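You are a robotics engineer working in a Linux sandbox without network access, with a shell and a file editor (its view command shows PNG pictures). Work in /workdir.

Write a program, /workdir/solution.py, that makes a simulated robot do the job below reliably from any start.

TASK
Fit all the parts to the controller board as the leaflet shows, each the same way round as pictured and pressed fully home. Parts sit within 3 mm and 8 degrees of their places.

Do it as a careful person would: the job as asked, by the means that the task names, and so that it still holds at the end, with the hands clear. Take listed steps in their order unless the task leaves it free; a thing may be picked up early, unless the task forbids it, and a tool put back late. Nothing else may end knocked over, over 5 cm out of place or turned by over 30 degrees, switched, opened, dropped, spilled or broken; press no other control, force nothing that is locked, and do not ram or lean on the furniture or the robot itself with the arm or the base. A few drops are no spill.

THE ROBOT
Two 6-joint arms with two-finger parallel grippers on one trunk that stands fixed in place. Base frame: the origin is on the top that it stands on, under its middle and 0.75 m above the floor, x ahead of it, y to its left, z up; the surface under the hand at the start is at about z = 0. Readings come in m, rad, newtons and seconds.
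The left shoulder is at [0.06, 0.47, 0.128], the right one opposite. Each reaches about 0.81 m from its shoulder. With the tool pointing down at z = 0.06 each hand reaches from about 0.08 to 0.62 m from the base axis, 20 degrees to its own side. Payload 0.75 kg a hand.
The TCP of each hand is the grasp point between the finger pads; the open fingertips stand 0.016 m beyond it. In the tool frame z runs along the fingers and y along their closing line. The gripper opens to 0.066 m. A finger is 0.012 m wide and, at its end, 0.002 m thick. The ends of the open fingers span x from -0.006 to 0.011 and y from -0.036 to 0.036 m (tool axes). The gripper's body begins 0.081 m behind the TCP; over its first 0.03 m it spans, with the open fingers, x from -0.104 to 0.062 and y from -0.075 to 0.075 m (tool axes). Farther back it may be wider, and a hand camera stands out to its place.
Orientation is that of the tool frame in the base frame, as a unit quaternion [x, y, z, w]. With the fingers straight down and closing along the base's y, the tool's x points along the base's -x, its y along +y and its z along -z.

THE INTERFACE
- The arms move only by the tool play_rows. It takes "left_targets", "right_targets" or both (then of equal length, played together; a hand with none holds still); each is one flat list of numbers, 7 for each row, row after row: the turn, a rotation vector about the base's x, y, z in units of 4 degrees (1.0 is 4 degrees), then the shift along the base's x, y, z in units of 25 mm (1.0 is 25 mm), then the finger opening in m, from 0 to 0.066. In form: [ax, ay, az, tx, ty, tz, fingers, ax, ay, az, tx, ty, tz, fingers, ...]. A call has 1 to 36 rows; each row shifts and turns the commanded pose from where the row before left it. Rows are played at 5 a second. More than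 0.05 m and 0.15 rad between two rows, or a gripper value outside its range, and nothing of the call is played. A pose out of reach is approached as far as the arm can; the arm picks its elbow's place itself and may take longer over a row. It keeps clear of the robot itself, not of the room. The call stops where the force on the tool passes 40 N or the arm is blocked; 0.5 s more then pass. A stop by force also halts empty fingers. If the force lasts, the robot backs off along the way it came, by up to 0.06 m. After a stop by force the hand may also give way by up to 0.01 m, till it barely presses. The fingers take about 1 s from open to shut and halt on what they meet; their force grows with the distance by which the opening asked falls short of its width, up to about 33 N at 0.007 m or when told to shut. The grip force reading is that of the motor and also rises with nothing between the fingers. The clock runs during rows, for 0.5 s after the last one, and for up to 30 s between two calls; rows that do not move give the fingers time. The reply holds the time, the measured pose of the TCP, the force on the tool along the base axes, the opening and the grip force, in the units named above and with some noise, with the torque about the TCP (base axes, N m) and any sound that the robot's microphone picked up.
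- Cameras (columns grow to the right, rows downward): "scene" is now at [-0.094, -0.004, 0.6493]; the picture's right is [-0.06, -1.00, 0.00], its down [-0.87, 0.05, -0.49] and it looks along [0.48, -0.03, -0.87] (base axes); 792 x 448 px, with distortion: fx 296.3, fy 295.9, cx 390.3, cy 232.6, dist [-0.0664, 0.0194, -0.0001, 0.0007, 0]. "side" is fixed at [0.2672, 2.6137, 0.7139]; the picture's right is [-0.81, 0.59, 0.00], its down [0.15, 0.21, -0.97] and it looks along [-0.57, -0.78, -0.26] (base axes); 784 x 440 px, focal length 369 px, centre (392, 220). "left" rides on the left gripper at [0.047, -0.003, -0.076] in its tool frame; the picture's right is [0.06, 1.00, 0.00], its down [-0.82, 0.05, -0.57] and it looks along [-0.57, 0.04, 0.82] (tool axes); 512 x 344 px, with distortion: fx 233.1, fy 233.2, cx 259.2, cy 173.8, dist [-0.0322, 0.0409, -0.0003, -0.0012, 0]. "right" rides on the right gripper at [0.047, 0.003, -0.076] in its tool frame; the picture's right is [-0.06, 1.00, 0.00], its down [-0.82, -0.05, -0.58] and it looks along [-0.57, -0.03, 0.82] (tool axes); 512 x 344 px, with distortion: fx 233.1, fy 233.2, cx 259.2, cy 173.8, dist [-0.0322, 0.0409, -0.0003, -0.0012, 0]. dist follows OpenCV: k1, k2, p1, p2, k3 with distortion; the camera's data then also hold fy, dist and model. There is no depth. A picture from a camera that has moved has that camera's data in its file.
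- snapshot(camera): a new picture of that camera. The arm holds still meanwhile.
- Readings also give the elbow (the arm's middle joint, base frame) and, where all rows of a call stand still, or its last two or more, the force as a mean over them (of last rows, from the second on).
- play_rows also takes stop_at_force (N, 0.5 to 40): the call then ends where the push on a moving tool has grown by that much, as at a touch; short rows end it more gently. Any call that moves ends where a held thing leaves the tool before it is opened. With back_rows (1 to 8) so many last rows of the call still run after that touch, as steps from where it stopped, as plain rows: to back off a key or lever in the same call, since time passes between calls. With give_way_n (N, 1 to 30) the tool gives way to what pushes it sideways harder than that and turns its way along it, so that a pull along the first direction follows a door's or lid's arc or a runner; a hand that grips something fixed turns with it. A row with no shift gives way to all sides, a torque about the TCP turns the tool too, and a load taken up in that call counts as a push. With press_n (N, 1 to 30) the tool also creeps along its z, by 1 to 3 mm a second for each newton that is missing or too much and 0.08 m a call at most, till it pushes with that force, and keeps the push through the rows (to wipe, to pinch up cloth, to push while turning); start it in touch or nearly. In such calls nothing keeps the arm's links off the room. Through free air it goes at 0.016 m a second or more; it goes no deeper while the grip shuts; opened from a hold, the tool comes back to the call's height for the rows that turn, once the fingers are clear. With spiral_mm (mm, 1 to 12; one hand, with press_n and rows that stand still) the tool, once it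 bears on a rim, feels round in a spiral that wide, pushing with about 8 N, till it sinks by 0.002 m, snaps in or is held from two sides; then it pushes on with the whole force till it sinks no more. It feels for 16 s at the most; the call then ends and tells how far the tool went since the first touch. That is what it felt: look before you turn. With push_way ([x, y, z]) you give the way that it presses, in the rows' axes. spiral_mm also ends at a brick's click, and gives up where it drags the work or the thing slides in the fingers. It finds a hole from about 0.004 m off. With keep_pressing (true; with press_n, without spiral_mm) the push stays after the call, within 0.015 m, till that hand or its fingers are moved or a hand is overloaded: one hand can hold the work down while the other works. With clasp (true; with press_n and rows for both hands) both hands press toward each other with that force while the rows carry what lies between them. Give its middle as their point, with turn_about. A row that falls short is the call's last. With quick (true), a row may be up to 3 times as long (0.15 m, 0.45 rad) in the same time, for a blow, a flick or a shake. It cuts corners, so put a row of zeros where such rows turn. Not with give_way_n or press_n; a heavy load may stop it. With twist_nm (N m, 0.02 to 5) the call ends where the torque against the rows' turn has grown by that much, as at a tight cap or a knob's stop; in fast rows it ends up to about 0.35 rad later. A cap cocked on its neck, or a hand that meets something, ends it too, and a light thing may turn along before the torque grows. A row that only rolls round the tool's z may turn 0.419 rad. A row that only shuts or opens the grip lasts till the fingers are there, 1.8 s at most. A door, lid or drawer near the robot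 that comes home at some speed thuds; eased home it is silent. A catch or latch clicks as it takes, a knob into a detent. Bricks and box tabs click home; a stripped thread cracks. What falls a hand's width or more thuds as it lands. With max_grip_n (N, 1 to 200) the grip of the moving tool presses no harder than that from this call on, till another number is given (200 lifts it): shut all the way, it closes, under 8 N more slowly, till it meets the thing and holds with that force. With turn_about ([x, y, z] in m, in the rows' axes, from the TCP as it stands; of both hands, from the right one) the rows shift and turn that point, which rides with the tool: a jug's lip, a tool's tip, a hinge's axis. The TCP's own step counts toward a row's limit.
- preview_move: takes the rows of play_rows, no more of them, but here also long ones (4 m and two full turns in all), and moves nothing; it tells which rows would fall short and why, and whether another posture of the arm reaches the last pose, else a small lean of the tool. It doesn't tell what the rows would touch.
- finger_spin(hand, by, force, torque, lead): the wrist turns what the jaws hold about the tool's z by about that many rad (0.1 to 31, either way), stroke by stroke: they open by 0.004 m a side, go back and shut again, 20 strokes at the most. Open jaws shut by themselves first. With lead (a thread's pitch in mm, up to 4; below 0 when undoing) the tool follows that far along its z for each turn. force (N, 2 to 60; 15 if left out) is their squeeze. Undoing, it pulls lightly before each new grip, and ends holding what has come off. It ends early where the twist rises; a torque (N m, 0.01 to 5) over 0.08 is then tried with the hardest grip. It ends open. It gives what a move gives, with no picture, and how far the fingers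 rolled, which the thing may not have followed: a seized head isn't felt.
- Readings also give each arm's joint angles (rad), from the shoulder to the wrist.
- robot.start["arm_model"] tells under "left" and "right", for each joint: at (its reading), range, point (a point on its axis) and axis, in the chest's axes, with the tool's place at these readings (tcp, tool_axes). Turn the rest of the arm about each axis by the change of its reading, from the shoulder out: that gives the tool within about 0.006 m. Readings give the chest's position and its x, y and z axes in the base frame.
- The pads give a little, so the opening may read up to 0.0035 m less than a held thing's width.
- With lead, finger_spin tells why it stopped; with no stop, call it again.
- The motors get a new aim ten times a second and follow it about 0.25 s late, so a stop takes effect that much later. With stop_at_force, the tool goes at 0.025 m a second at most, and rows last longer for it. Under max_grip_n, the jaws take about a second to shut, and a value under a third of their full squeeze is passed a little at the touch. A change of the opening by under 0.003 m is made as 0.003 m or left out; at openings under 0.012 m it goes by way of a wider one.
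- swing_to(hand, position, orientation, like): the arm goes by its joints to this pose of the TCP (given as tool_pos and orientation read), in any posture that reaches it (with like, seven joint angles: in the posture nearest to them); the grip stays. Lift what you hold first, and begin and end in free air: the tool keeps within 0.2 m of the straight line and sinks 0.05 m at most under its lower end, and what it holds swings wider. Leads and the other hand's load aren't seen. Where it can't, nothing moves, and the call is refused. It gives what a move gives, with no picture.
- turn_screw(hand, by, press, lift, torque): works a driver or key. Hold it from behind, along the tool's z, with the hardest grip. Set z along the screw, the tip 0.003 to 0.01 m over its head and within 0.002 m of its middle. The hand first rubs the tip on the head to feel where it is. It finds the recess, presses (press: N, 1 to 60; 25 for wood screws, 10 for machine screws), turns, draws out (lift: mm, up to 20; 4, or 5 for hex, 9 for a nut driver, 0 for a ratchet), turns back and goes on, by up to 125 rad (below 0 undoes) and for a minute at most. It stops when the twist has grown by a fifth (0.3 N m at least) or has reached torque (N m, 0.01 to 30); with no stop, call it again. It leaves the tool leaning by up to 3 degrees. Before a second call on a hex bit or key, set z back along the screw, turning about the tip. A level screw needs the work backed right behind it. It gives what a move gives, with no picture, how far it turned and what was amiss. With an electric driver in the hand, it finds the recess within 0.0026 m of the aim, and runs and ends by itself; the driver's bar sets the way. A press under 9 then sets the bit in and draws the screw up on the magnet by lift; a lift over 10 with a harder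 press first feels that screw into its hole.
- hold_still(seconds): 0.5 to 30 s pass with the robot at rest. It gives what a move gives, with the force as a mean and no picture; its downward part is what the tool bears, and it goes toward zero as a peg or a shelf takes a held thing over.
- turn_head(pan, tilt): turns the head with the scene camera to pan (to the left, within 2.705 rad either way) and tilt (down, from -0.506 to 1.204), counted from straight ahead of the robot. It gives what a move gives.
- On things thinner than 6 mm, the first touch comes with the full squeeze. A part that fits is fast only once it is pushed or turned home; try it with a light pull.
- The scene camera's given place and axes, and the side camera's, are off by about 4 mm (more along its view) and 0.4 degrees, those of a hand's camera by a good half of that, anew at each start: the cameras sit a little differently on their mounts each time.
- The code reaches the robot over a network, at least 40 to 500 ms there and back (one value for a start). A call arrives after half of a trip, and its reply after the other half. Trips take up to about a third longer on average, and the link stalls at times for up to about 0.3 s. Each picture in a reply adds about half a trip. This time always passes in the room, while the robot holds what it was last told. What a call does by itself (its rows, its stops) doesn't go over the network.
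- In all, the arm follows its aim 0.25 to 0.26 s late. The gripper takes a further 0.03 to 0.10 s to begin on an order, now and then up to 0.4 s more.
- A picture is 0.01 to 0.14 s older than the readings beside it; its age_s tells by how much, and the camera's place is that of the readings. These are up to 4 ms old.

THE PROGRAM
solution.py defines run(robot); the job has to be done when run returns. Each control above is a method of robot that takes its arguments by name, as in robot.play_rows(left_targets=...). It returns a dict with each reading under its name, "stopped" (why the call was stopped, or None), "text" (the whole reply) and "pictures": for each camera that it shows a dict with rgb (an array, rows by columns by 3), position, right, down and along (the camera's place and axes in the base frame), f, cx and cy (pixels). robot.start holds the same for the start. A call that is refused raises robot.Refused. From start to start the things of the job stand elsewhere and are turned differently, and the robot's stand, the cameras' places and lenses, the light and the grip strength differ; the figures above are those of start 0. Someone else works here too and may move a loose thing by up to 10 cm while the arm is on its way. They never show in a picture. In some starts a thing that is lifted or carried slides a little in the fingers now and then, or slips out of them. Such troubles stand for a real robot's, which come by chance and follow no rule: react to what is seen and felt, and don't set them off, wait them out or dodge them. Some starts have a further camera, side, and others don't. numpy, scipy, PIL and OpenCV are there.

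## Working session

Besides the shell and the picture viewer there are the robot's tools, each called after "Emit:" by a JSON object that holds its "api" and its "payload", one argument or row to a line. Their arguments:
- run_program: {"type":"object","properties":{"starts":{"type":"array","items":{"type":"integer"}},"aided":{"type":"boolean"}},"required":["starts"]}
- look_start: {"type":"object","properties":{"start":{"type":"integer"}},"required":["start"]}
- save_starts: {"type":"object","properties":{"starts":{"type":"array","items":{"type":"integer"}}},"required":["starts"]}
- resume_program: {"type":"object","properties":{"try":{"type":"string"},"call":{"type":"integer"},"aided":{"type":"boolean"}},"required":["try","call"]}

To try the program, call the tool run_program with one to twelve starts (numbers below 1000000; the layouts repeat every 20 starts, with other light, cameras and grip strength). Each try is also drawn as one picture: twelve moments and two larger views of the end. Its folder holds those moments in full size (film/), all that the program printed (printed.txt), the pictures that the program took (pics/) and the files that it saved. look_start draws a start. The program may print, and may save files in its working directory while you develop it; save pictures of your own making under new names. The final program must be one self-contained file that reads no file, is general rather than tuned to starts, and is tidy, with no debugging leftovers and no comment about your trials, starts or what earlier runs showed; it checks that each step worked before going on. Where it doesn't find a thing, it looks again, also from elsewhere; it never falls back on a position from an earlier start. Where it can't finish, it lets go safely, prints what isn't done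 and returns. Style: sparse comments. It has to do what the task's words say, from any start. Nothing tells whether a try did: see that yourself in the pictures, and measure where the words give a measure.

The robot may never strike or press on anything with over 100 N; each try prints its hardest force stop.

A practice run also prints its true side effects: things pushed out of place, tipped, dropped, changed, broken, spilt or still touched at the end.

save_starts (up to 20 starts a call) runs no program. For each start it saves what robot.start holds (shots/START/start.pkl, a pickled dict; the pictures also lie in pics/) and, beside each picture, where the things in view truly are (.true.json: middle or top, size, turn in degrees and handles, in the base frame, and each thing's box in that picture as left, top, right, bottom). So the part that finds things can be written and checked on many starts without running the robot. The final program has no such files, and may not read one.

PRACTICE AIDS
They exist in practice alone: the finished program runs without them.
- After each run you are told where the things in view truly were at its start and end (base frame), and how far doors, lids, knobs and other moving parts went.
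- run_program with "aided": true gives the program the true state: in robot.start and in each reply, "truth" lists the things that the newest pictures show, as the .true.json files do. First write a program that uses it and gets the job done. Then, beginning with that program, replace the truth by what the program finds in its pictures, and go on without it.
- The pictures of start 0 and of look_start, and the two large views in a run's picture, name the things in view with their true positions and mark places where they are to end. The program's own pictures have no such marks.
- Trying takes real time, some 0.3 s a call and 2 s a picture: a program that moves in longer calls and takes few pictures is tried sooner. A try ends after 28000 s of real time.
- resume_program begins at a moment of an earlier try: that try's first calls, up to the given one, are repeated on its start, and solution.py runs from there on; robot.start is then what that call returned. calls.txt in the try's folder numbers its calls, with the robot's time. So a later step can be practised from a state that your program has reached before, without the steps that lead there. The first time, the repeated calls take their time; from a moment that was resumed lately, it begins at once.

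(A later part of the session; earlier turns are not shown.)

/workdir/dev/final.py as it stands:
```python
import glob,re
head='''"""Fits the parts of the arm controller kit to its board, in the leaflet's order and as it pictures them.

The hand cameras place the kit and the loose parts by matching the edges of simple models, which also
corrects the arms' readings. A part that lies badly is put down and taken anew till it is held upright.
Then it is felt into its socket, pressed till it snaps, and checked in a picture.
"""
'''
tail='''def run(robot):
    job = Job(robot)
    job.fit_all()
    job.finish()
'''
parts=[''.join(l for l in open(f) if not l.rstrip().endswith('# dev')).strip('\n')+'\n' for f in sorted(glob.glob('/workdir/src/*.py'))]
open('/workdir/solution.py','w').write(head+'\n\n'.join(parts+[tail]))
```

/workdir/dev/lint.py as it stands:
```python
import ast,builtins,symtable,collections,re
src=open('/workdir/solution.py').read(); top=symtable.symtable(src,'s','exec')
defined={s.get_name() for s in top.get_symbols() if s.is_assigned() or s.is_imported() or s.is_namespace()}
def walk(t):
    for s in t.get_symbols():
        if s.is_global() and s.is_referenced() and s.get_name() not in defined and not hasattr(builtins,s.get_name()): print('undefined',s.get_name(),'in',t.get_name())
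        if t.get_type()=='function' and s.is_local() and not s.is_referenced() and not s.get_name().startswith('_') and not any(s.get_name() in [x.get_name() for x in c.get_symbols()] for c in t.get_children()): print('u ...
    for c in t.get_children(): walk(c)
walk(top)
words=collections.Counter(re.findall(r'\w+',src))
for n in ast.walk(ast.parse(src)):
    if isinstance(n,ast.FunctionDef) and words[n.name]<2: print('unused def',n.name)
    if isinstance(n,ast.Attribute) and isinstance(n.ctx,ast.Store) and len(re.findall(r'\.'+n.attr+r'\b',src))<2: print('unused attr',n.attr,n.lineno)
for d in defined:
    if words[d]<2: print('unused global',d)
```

```bash
cd /workdir; python3 dev/final.py; python3 -m py_compile solution.py; python3 dev/lint.py | grep -E "undefined|attr|unused def|global"; awk 'length>120' solution.py; wc -l solution.py; grep -n -iE "truth|debug|# dev|open\(|imwrite|pickle" solution.py
```

```text
1980 solution.py
```

```bash
cd /workdir; grep -B6 -A3 STOP runs/043_start72/log.txt | cut -c1-220; echo ------; grep -B6 -A3 STOP runs/043_start76/log.txt | cut -c1-220
```

```text
1395   DONE relay True 0.60 [ 1.1 -0.2  0.7  0.2 -0.1  0.2] | err [-0.2  1.3  0.3] yaw 0/1 tilt 0/2
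1398 PLAN ('red fuse', -5, 0) [-332.1   77.4    2.5] face 3 cost 2.42 left (0, 1, -90, 10, 0) [ -48.8 -153.5    2.4] call 367
1408   seen 0.51 kit 0.58 moved [0.1 0.2 0. ] | err [0.  0.7 0.5] yaw 178/178 tilt 90/90
1408   label 0.00 0.00
1415   gripped 17.50 of 19.00 miss [-0.   0.2 -0.3 -0.6 -0.5 -0. ]
1423   in hand 0.36  0.36 [-0.   0.   0.1 -0.2  0.   0. ] | err [-0.3  0.1  0.9] yaw 120/120 tilt 90/90
1433       call 382 play_rows STOP stopped in row 1 (left hand): the force on the tool passed its limit at 40 N (the readings are from after the stop); the commanded pose is now the measured one
1436   put 0.60 True moved [ 0.  -0.  -0.4 -0.2  0.9  0.1] | err [ 0.2 -0.2  0.5] yaw 120/120 tilt 90/90
1438 PLAN ('red fuse', -5, 0) [ -45.8 -151.3    2.5] face 3 cost 1.42 right (0, -1, -42, 10, 0) [171.    9.2  15.8] call 384
1451   seen 0.74 kit 0.64 moved [ 0.8 -0.5  0.2] | err [ 1.  -0.7  0.7] yaw 120/120 tilt 90/90
------
1522   gripped 17.90 of 19.00 miss [-0.  -0.2 -0.3  1.1 -0.4 -0. ]
1532   in hand 0.46  0.46 [ 0.1 -0.1 -0.2 -0.9  0.  -0.4] | err [-0.7  0.7  0.4] yaw 30/32 tilt 91/94
1544   put 0.65 True moved [-0.  -0.   1.2  0.1 -0.4  0.1] | err [-0.5 -0.3  0.4] yaw 31/31 tilt 90/90
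1547 PLAN ('red fuse', -5, 0) [  58.5 -152.4    2.4] face 3 cost 1.35 right (0, 1, -48, 10, 0) [171.  -45.1  15.8] call 427
1561   seen 0.64 kit 0.48 moved [ 0.3 -0.8  0.1] | err [-0.2 -1.   0.5] yaw 32/31 tilt 90/90
1561   label 0.00 0.00
1571       call 438 play_rows STOP stopped in row 1 (right hand): the force on the tool passed its limit at 40 N (the readings are from after the stop); the commanded pose is now the measured one
1571   gripped 26.20 of 19.00 miss [ 0.3  0.3  0.2 -0.7  1.1  2.1]
1571 TROUBLE was missed by the fingers call 438
1589   examine ['red fuse'] [  58.8 -153.1    2.5] 2 red fuse q 0.49 share 0.67 face 3 | err [ 0.6 -0.3  0.5] yaw 32/32 tilt 90/90
```

```bash
cd /workdir; sed -n 1,520p solution.py
```

```text
"""Fits the parts of the arm controller kit to its board, in the leaflet's order and as it pictures them.

The hand cameras place the kit and the loose parts by matching the edges of simple models, which also
corrects the arms' readings. A part that lies badly is put down and taken anew till it is held upright.
Then it is felt into its socket, pressed till it snaps, and checked in a picture.
"""
import cv2
import numpy as np
from scipy.spatial.transform import Rotation

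DEG = np.pi / 180
EX, EY, EZ = np.eye(3)


# ---------------------------------------------------------------- poses (4 x 4, millimetres)

def pose(R=None, t=None):
    T = np.eye(4)
    if R is not None:
        T[:3, :3] = R
    if t is not None:
        T[:3, 3] = t
    return T


def turn(w):
    return cv2.Rodrigues(np.asarray(w, float))[0]


def rot(axis, degrees):
    return pose(turn(axis * degrees * DEG))


def shift(x=0.0, y=0.0, z=0.0):
    return pose(t=(x, y, z))


def inv(T):
    return pose(T[:3, :3].T, -T[:3, :3].T @ T[:3, 3])


def apply(T, P):
    return np.asarray(P, float) @ T[:3, :3].T + T[:3, 3]


def rotvec(R):
    return Rotation.from_matrix(R[:3, :3]).as_rotvec()


def gap(A, B):
    """Turn (fixed axes) and shift that lead from pose B to pose A."""
    return np.r_[rotvec(A[:3, :3] @ B[:3, :3].T), A[:3, 3] - B[:3, 3]]


def nudge(T, d):
    return pose(turn(d[:3]) @ T[:3, :3], T[:3, 3] + d[3:])


def lifted(T, dz):
    return shift(z=dz) @ T


def unit(v):
    return v / (np.linalg.norm(v, axis=-1, keepdims=True) + 1e-12)


def norm(v):
    return float(np.linalg.norm(v))


def wrap(degrees):
    return (degrees + 180) % 360 - 180


def heading(v):
    return np.arctan2(v[1], v[0]) / DEG


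# ---------------------------------------------------------------- shapes

COLOURS = dict(
    table=(189, 183, 168), mat=(76, 128, 172), pcb=(50, 133, 76), black=(52, 52, 54), hole=(12, 12, 12),
    silk=(228, 228, 226), metal=(187, 188, 189), gold=(175, 150, 85), red=(205, 47, 42), maroon=(85, 18, 20),
    orange=(215, 135, 44), green=(65, 160, 88), pit=(15, 55, 22), grey=(141, 145, 149), shadow=(50, 50, 52),
    navy=(47, 80, 156), blue=(48, 128, 210))
MATERIAL = {name: i for i, name in enumerate(COLOURS)}
PALETTE = np.array(list(COLOURS.values()), np.float32)
FACES = np.array([EX, -EX, EY, -EY, EZ, -EZ])
CORNERS = np.array([(x, y, z) for x in (-1, 1) for y in (-1, 1) for z in (-1, 1)], float)


def box(colour, x, y, sx, sy, z0, z1, is_round=False):
    return (x, y, (z0 + z1) / 2, sx / 2, sy / 2, (z1 - z0) / 2, MATERIAL[colour], is_round)


def rod(colour, x, y, diameter, z0, z1):
    return box(colour, x, y, diameter, diameter, z0, z1, True)


def mark(colour, x, y, sx, sy, z):
    return box(colour, x, y, sx, sy, z, z + 0.04)


class Shape:
    """Upright boxes and rods, with points along their edges."""

    def __init__(self, solids, spacing, like=None):
        self.solids = s = np.array(solids, float)
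        self.mid, self.half = s[:, :3], s[:, 3:6]
        self.material, self.round = s[:, 6].astype(int), s[:, 7] > 0
        self.corners = self.mid[:, None] + self.half[:, None] * CORNERS
        self.low, self.high = self.corners.min((0, 1)), self.corners.max((0, 1))
        self.centre, self.size = (self.low + self.high) / 2, self.high - self.low
        self.spots = like.spots if like else self.edge_spots(spacing)
        self.owner = self.spots[:, 0].astype(int)
        self.points = self.mid[self.owner] + self.half[self.owner] * self.spots[:, 1:4]
        self.tangents = self.spots[:, 4:]

    def edge_spots(self, spacing):
        spots = []
        for i, half in enumerate(self.half):
            if self.round[i]:
                for a in np.linspace(0, 2 * np.pi, max(6, int(6.3 * half[0] / spacing)), False):
                    spots += [(i, np.cos(a), np.sin(a), z, -np.sin(a), np.cos(a), 0) for z in (-1, 1)]
                continue
            for k in np.flatnonzero(half > 0.9):
                a, b = (k + 1) % 3, (k + 2) % 3
                n = max(1, round(2 * half[k] / (spacing * max(1, half[k] / 25) ** 0.4)))
                for u in (-1, 1)[int(half[a] < 0.5):]:
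                    for v in (-1, 1)[int(half[b] < 0.5):]:
                        for t in (np.arange(n) + 0.5) / n * 2 - 1:
                            p = np.zeros(3)
                            p[[k, a, b]] = t, u * (half[a] >= 0.5), v * (half[b] >= 0.5)
                            spots.append((i, *p, *np.eye(3)[k]))
        return np.array(spots)

    def edges(self, eye):
        """Edge points, their directions and their solids, as seen from a point."""
        P, T, owner = [self.points], [self.tangents], [self.owner]
        for i in np.flatnonzero(self.round & (self.half[:, 2] > 2)):
            d, r = eye[:2] - self.mid[i, :2], self.half[i, 0]
            if norm(d) > 1.1 * r:
                for a in np.arctan2(d[1], d[0]) + np.arccos(r / norm(d)) * np.array([-1, 1]):
                    z = np.linspace(-0.8, 0.8, 6)[:, None] * self.half[i, 2] * EZ
                    P.append(self.mid[i] + r * np.array([np.cos(a), np.sin(a), 0]) + z)
                    T.append(np.tile(EZ, (6, 1)))
                    owner.append(np.full(6, i))
        return np.vstack(P), np.vstack(T), np.concatenate(owner)


# ---------------------------------------------------------------- the kit
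# Everything is reckoned in the board's frame: x to the right, y away from the robot, z up
# from the table. A part's own frame has its origin where it meets the top of its socket.

MAT, RIM, PCB = 6.0, 15.8, 22.4
SOCKETS = dict(  # colour, length, width, height, openings (y, length, width)
    processor=("black", 44.0, 20.6, 8.4, [(-7.62, 38.0, 1.2), (7.62, 38.0, 1.2)]),
    driver=("black", 23.0, 18.0, 8.4, [(-6.35, 19.0, 1.2), (6.35, 19.0, 1.2)]),
    relay=("black", 21.6, 18.0, 10.0, [(-4, 12.6, 1.3), (4, 12.6, 1.3)]),
    fuse=("black", 22.0, 7.5, 9.0, [(0, 15.0, 1.3)]),
    terminal=("green", 23.6, 10.0, 10.0, [(0, 20.0, 6.3)]),
    power=("grey", 13.6, 10.0, 10.0, [(0, 9.9, 6.3)]))
PLACES = [  # in the leaflet's order
    ("processor", -55, 0), ("driver", -62, 43.1), ("driver", -20, 43.1), ("driver", 22, 43.1),
    ("relay", 66, 43.1), ("relay", 66, 0), ("red fuse", -5, 0), ("blue fuse", 30, 0),
    ("terminal", -66, -42.1), ("terminal", -28, -42.1), ("terminal", 10, -42.1),
    ("power", 42, -42.1), ("knob", 72.1, -42.1)]
HOLDERS = [
    ("processor", -171, 63.5), ("driver", -171, 9.2), ("driver", -171, -45.1),
    ("fuse", -240.7, 63.5), ("fuse", -240.7, 9.2), ("driver", -233.4, -45.1),
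    ("relay", 171, 63.5), ("terminal", 171, 9.2), ("terminal", 171, -45.1),
    ("relay", 233.4, 63.5), ("terminal", 233.4, 9.2), ("power", 233.4, -45.1)]


def kit_solids():
    solids = [box("table", 0, 0, 3000, 3000, -9, 0), box("mat", 0, 0.9, 580, 210, 0, MAT)]
    for name, x, y in HOLDERS:
        _, sx, sy, _, openings = SOCKETS[name]
        if name in ("terminal", "power"):
            _, a, b = openings[0]
            solids += [box("black", x + s * (a / 2 + 1.9), y, 3.8, b, MAT, RIM) for s in (-1, 1)]
            solids += [box("black", x, y + s * (b / 2 + 1.9), a + 7.6, 3.8, MAT, RIM) for s in (-1, 1)]
        else:
            solids.append(box("black", x, y, sx + 4, sy + 4, MAT, RIM))
            solids += [mark("hole", x, y + dy, a + 0.5, b + 0.5, RIM) for dy, a, b in openings]
    return solids + [rod("metal", 275 * a, 0.9 + 90 * b, 9, MAT, MAT + 0.5) for a in (-1, 1) for b in (-1, 1)]


def board_solids():
    solids = [box("metal", 0, 0.9, 199, 139, MAT, 13.3), box("pcb", 0, 0.9, 180.2, 122.1, PCB - 1.6, PCB),
              box("metal", 72.1, -42.1, 12, 12, PCB, PCB + 6), rod("metal", 72.1, -42.1, 5.7, PCB + 6, 38.8)]
    for name, x, y in PLACES[:-1]:
        colour, sx, sy, height, openings = SOCKETS[name.split()[-1]]
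        inside = dict(black="hole", green="pit", grey="shadow")[colour]
        solids.append(box(colour, x, y, sx, sy, PCB, PCB + height))
        if name not in ("processor", "driver"):
            solids += [mark(inside, x, y + dy, a, b, PCB + height) for dy, a, b in openings]
        for s in (-1, 1):
            solids += [mark("silk", x + s * (sx / 2 + 1), y, 0.6, sy + 2, PCB),
                       mark("silk", x, y + s * (sy / 2 + 1), sx + 2, 0.6, PCB)]
    for x in (-41, 1, 44):
        solids += [rod("black", x, 20.1, 6.3, PCB, PCB + 7), rod("metal", x, 20.1, 5.3, PCB + 7, PCB + 7.1)]
    return solids + [rod("metal", 85.2 * a, 0.9 + 56.1 * b, 5, PCB, PCB + 1.9) for a in (-1, 1) for b in (-1, 1)]


KIT, BOARD = Shape(kit_solids(), 4), Shape(board_solids(), 4)


# ---------------------------------------------------------------- the parts

def headers(count, y):
    pins = (np.arange(count) - (count - 1) / 2) * 2.54
    return ([box("black", 0, s * y, count * 2.54 - 0.2, 2.4, 0, 2.4) for s in (-1, 1)]
            + [box("gold", x, s * y, 0.7, 0.7, -6, 0) for s in (-1, 1) for x in pins])


def fuse(colour):
    return ([box(colour, 0, 0, 18.6, 3.9, 0, 10.5), box(colour, 0, 0, 19, 4.75, 10.5, 12.4)]
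            + [box("metal", x, 0, 5.2, 0.7, -6.5, 0) for x in (-4.6, 4.6)])


def plug(colour, poles):
    xs = (np.arange(poles) - (poles - 1) / 2) * 5.08
    length = poles * 5.08
    return ([box(colour, 0, 0, length + 0.8, 13.5, 0, 13.95), box(colour, 0, 0, length - 1.2, 5.2, -7.45, 0)]
            + [mark("hole", x, 0, 3, 4.6, 13.95) for x in xs]
            + [box("metal", x, -6.85, 2.8, 0.2, 8.2, 11) for x in xs])


SOLIDS = {
    "processor": [box("navy", 0, 0, 44, 18.4, 2.4, 4), box("metal", 5.6, 0, 19.9, 15.8, 4, 9.35),
                  box("metal", -18, 0, 6.3, 8, 4, 7.4), box("silk", -9.5, 0, 4, 5.9, 4, 6.3)] + headers(15, 7.62),
    "driver": [box("red", 0, 0, 20.2, 15, 2.4, 4), box("red", 2.4, 0, 14, 12.8, 4, 17),
               box("metal", -7.4, 0, 4.6, 8.8, 4, 8.4)] + headers(8, 6.35)
    + [box("maroon", 2.4, y, 14.08, 1.5, 7.3, 17.04) for y in (-4.5, -1.5, 1.5, 4.5)],
    "relay": [box("orange", 0, 0, 19.9, 15.45, 0, 23.9)]
    + [box("metal", x, y, 4.85, 0.8, -8.1, 0) for x in (-3.62, 3.62) for y in (-4, 4)],
    "red fuse": fuse("red"), "blue fuse": fuse("blue"), "terminal": plug("green", 4), "power": plug("grey", 2),
    "knob": [rod("black", 0, 0, 16.8, 0, 15.6), rod("metal", 0, 0, 13.2, 15.6, 16)]}
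SHAPES = {name: Shape(solids, 1.5) for name, solids in SOLIDS.items()}
DEPTH = {name: 9.8 if name == "knob" else -shape.low[2] for name, shape in SHAPES.items()}


def seat(place):
    name, x, y = place
    return shift(x, y, 29.0 if name == "knob" else PCB + SOCKETS[name.split()[-1]][3])


# ---------------------------------------------------------------- seeing

class View:
    """An undistorted picture and the pose T of the camera that took it."""
    maps = {}

    def __init__(self, picture):
        rgb = np.ascontiguousarray(picture["rgb"], np.float32)
        self.h, self.w = rgb.shape[:2]
        self.f = np.array([picture["f"], picture.get("fy", picture["f"])], float)
        self.c = np.array([picture["cx"], picture["cy"]], float)
        dist = np.array(picture.get("dist", np.zeros(5)), float)
        key = (*self.f, *self.c, *dist)
        if key not in self.maps:
            K = np.array([[self.f[0], 0, self.c[0]], [0, self.f[1], self.c[1]], [0, 0, 1]])
            u, v = cv2.initUndistortRectifyMap(K, dist, None, K, (self.w, self.h), cv2.CV_32FC1)
            inside = (u > 1) & (v > 1) & (u < self.w - 2) & (v < self.h - 2)
            inside[[0, -1]] = inside[:, [0, -1]] = False
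            self.maps[key] = u, v, inside
        u, v, inside = self.maps[key]
        self.rgb = cv2.remap(rgb, u, v, cv2.INTER_CUBIC, borderMode=cv2.BORDER_REPLICATE).clip(0, 255)
        self.clear = inside.astype(np.uint8)
        U, _, V = np.linalg.svd(np.array([picture[k] for k in ("right", "down", "along")], float).T)
        self.T = pose(U @ V, 1000 * np.array(picture["position"], float))

    def pixel(self, local):
        return local[..., :2] / np.maximum(local[..., 2:], 1.0) * self.f + self.c

    def project(self, P):
        return self.pixel(apply(inv(self.T), P))

    def rays(self, uv):
        return np.concatenate([(uv - self.c) / self.f, np.ones(uv.shape[:-1] + (1,))], -1)

    def ground(self, uv, z):
        d = self.rays(np.asarray(uv, float)) @ self.T[:3, :3].T
        return self.T[:3, 3] + d * ((z - self.T[2, 3]) / np.minimum(d[..., 2:], -1e-3))

    def sample(self, uv, image=None, mode=cv2.INTER_LINEAR):
        uv = np.ascontiguousarray(uv, np.float32)
        out = cv2.remap(self.rgb if image is None else image, uv[None] if uv.ndim == 2 else uv, None, mode)
        return out[0] if uv.ndim == 2 else out

    def shows(self, uv):
        return self.sample(uv, self.clear, cv2.INTER_NEAREST) > 0


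class Hits:
    """What the rays through pixels uv meet first among bodies, a list of (shape, pose)."""

    def __init__(self, view, bodies, uv):
        size = uv.shape[:-1]
        uv = uv.reshape(-1, 2)
        n = len(uv)
        rays = view.rays(uv).T.astype(np.float32)
        depth = np.full(n, np.inf, np.float32)
        body, solid, face = np.full(n, -1), np.full(n, -1), np.full(n, 4)
        material, up = np.zeros(n, int), np.ones(n, np.float32)
        order = np.argsort(uv[:, 0], kind="stable")
        us, vs = uv[order].T
        for b, (shape, T) in enumerate(bodies):
            M = inv(T) @ view.T
            corners = apply(inv(M), shape.corners)
            px = view.pixel(corners)
            low, high = px.min(1), px.max(1)
            cut = corners[..., 2].min(1) < 1
            low[cut], high[cut] = -1e9, 1e9
            first, last = np.searchsorted(us, low[:, 0]), np.searchsorted(us, high[:, 0])
            todo = np.flatnonzero((last > first) & (corners[..., 2].max(1) > 1))
            if not len(todo):
                continue
            D = M[:3, :3].astype(np.float32) @ rays + np.float32(1e-9)
            ups = FACES @ T[2, :3]
            for i in todo:
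                v = vs[first[i]:last[i]]
                k = order[first[i]:last[i]][(v >= low[i, 1]) & (v <= high[i, 1])]
                if not len(k):
                    continue
                d = D[:, k]
                o = (M[:3, 3] - shape.mid[i]).astype(np.float32)[:, None]
                middle, reach = -o / d, shape.half[i].astype(np.float32)[:, None] / np.abs(d)
                if shape.round[i]:
                    a = d[0] ** 2 + d[1] ** 2
                    middle[:2] = -(o[0] * d[0] + o[1] * d[1]) / a
                    root = middle[0] ** 2 - (o[0] ** 2 + o[1] ** 2 - shape.half[i, 0] ** 2) / a
                    reach[:2] = np.sign(root) * np.sqrt(np.abs(root))
                enter = middle - reach
                near = enter.max(0)
                hit = (near < (middle + reach).min(0)) & (near > 0) & (near < depth[k])
                k, axis = k[hit], enter[:, hit].argmax(0)
                side = 2 * axis + (D[axis, k] > 0)
                if shape.round[i]:
                    side[axis < 2] = 0
                depth[k], body[k], solid[k], face[k] = near[hit], b, i, side
                material[k], up[k] = shape.material[i], ups[side]
        self.depth, self.body, self.solid, self.face, self.material, self.up = (
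            a.reshape(size) for a in (depth, body, solid, face, material, up))

    def colours(self):
        return PALETTE[self.material] * (0.58 + 0.3 * self.up + 0.12 * self.up ** 2)[..., None]


ACROSS = np.arange(-4.25, 4.3, 0.5)
TAPS = np.arange(-3, 3.1, 1.0)
TAPER = np.exp(-0.5 * (TAPS / 2.2) ** 2)


class Edges:
    """The visible edges of some of the bodies, each with the colours expected across it."""

    def __init__(self, view, bodies, chosen, learn=False, most=900):
        self.view = view
        parts = []
        for b in chosen:
            shape, T = bodies[b]
            P, tangent, owner = shape.edges(apply(inv(T), view.T[:3, 3]))
            outline = np.arange(len(P)) >= len(shape.points)
            parts.append((apply(T, P), tangent @ T[:3, :3].T, np.full(len(P), b), owner, outline))
        P, tangent, body, owner, outline = map(np.concatenate, zip(*parts))
        uv, depth = view.project(P), apply(inv(view.T), P)[:, 2]
        along = (view.project(P + 0.1 * tangent) - uv) * depth[:, None] / (0.1 * view.f[0])
        normal = unit(along) @ [[0, 1], [-1, 0]]
        k = np.flatnonzero((depth > 20) & (np.linalg.norm(along, axis=1) > 0.3)
                           & view.shows(uv + 4 * normal) & view.shows(uv - 4 * normal))
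        if len(k):
            h = Hits(view, bodies, uv[k, None] + normal[k, None] * np.array([[-0.25], [0.25]]))
            own = (h.body == body[k, None]) & (h.solid == owner[k, None])
            own &= np.abs(h.depth - depth[k, None]) < (0.9 + 0.006 * depth + 3 * outline)[k, None]
            k = k[own.any(1)]
        if len(k) > most:
            k = k[np.linspace(0, len(k) - 1, most).astype(int)]
        self.count, self.P, self.normal = len(k), P[k], normal[k]
        if not self.count:
            return
        across = uv[k, None] + normal[k, None] * ACROSS[:, None]
        h = Hits(view, bodies, across)
        colours = h.colours()
        if learn:
            colours = self.learn(h, colours, view.sample(across), view.shows(across))
        x = (TAPS[:, None] - (ACROSS[1:] + ACROSS[:-1]) / 2) / 0.95
        self.pattern = np.einsum("tk,nkc->ntc", np.exp(-0.5 * x * x) * 0.42, np.diff(colours, axis=1))
        self.pattern *= TAPER[:, None]
        self.contrast = np.linalg.norm(self.pattern, axis=(1, 2))
        self.pattern /= self.contrast[:, None, None] + 1e-6

    @staticmethod
    def learn(hits, colours, seen, shown):
        """Replace nominal colours by those that the picture has inside each kind of face."""
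        kind = ((hits.body + 1) * len(PALETTE) + hits.material) * 6 + hits.face
        inner = shown.copy()
        for s in (1, 2, 3):
            inner[:, s:] &= kind[:, s:] == kind[:, :-s]
            inner[:, :-s] &= kind[:, s:] == kind[:, :-s]
        if not inner.any():
            return colours
        colours = colours * np.median((seen[inner] + 8) / (colours[inner] + 8), axis=0)
        for k in np.unique(kind[inner]):
            found = seen[inner & (kind == k)]
            trust = len(found) / (len(found) + 4)
            colours[kind == k] += trust * (np.median(found, axis=0) - colours[kind == k])
        return colours

    def responses(self, P, reach):
        """How well the picture fits each pattern at whole-pixel offsets along the normal."""
        uv = self.view.project(P)
        steps = np.arange(-reach - 3.5, reach + 3.6)
        line = uv[:, None] + self.normal[:, None] * steps[:, None]
        side = (self.normal @ [[0, 1], [-1, 0]])[:, None]
        seen = sum(self.view.sample(line + s * side) for s in (-1, 0, 1)) / 3
        shown = self.view.shows(line)
        slope = np.diff(seen, axis=1) * (shown[:, 1:] & shown[:, :-1])[..., None]
        window = np.lib.stride_tricks.sliding_window_view(slope, len(TAPS), axis=1) * TAPER
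        dot = np.einsum("nsct,ntc->ns", window, self.pattern)
        power = np.einsum("nsct,nsct->ns", window, window)
        return uv, dot / np.sqrt(power + 25), np.sqrt(power)

    def match(self, P, reach):
        """For each edge point: where along its normal the picture has it, and how surely."""
        uv, fit, strength = self.responses(P, reach + 1)
        offset = np.arange(-reach, reach + 1)
        mid, before, after = fit[:, 1:-1], fit[:, :-2], fit[:, 2:]
        sure = (mid.clip(0.45) - 0.45) / 0.55 * strength[:, 1:-1] / (strength[:, 1:-1] + 10)
        sure *= (mid >= before) & (mid > after) & (self.contrast > 4)[:, None]
        n, k = np.arange(len(P)), (sure * np.exp(-(offset / (reach + 0.5)) ** 2)).argmax(1)
        fine = 0.5 * (before - after)[n, k] / np.minimum((before + after - 2 * mid)[n, k], -1e-4)
        return np.sum(uv * self.normal, 1) + offset[k] + fine.clip(-0.5, 0.5), sure[n, k]

    def slopes(self, P):
        """Pixels along each normal for a millimetre of motion of its point."""
        view = self.view
        c = apply(inv(view.T), P)
        n = self.normal * view.f / c[:, 2:]
        return np.c_[n, -np.sum(n * c[:, :2], 1) / c[:, 2]] @ view.T[:3, :3].T


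# ---------------------------------------------------------------- fitting poses to pictures

def stiffness(degrees, millimetres, axes=np.eye(3)):
    """How firmly a pose is believed, given its spread about and along some axes."""
    A = np.kron(np.eye(2), axes)
    return A @ np.diag(np.r_[np.ones(3) * degrees * DEG, np.ones(3) * millimetres] ** -2.0) @ A.T


class Fit:
    """Moves the frame T, and some bodies with it, till their edges lie on those in the views."""

    def __init__(self, views, bodies, chosen, T, prior, reaches, belief=None, most=700):
        belief = T if belief is None else belief
        rides = {b: inv(T) @ bodies[b][1] for b in chosen}
        moved = np.inf
        for step, reach in enumerate(reaches):
            if moved > 1.5:
                now = [(shape, T @ rides[b] if b in rides else P) for b, (shape, P) in enumerate(bodies)]
                edges = [Edges(v, now, chosen, learn=step > 0, most=most) for v in views]
                edges = [(E, apply(inv(T), E.P)) for E in edges if E.count > 3]
                moved = np.inf if step == 0 else 0
            rows = [(np.zeros((0, 6)), np.zeros(0), np.zeros(0), np.zeros(0))]
            for E, local in edges:
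                P = apply(T, local)
                found, sure = E.match(P, reach)
                s = E.slopes(P)
                rows.append((np.c_[np.cross(P - T[:3, 3], s), s], found - np.sum(E.view.project(P) * E.normal, 1),
                             sure, np.minimum(E.contrast / 20, 1)))
            J, miss, sure, plain = map(np.concatenate, zip(*rows))
            d, off = np.zeros(6), gap(belief, T)
            for width in (0.8 * reach, 0.5 * reach, 0.3 * reach):
                w = sure / (1 + ((miss - J @ d) / width) ** 2) ** 2
                self.information = J.T @ (J * w[:, None]) / (0.25 * reach) ** 2
                d = np.linalg.solve(self.information + prior, J.T @ (w * miss) / (0.25 * reach) ** 2 + prior @ off)
            T = nudge(T, d)
            moved += np.abs(J @ d).max(initial=0)
        self.T = T
        self.support = float(np.sum(sure * np.exp(-(miss - J @ d) ** 2)))
        self.quality = self.support / (plain.sum() + 3)


def best_shift(edges, reach):
    """The shift in pixels that lays most edges on the picture's."""
    _, fit, strength = edges.responses(edges.P, 2 * reach)
    good = ((fit.clip(0.45) - 0.45) * strength / (strength + 10)).astype(np.float32)
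    good = cv2.GaussianBlur(good, (9, 1), 0.7 + reach / 15)
    shifts = np.mgrid[-reach:reach + 1, -reach:reach + 1].reshape(2, -1)
    k = np.rint(edges.normal @ shifts).astype(int) + 2 * reach
    votes = np.take_along_axis(good, k, 1).sum(0) * (1 - 0.1 * np.sum(shifts ** 2, 0) / reach ** 2)
    return shifts[:, votes.argmax()]


def locate(view, bodies, chosen, tool, prior, search=0):
    """Correct the camera's pose by bodies of known place; the fit's pose is that of the tool."""
    mount, belief = inv(tool) @ view.T, tool
    if search:
        edges = Edges(view, bodies, chosen, most=400)
        if edges.count > 20:
            du, dv = best_shift(edges, search) / view.f
            view.T = view.T @ pose(turn([dv, -du, 0]))
            tool = view.T @ inv(mount)
    reaches = (8, 6, 4, 3, 2, 2) if search > 8 else (4, 3, 2, 2)
    fit = Fit([view], bodies, chosen, tool, prior, reaches, tool @ inv(belief) @ tool)
    fit.T = tool @ inv(fit.T) @ tool
    view.T = fit.T @ mount
    return fit


def find_kit(view):
    """The flat motion that brings the kit, as this view has it, to the origin."""
    cell = 5.0
    X, Y = np.meshgrid(np.arange(-600, 600, cell), np.arange(-600, 600, cell))
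    local = apply(inv(view.T), np.stack([X, Y, np.full_like(X, 16)], -1))
    uv = view.pixel(local)
    shown = view.shows(uv) & (local[..., 2] > 20)
    r, g, b = np.log(view.sample(uv) + 10).transpose(2, 0, 1)
    blue = shown & (b - r > 0.3) & (b > g)
```

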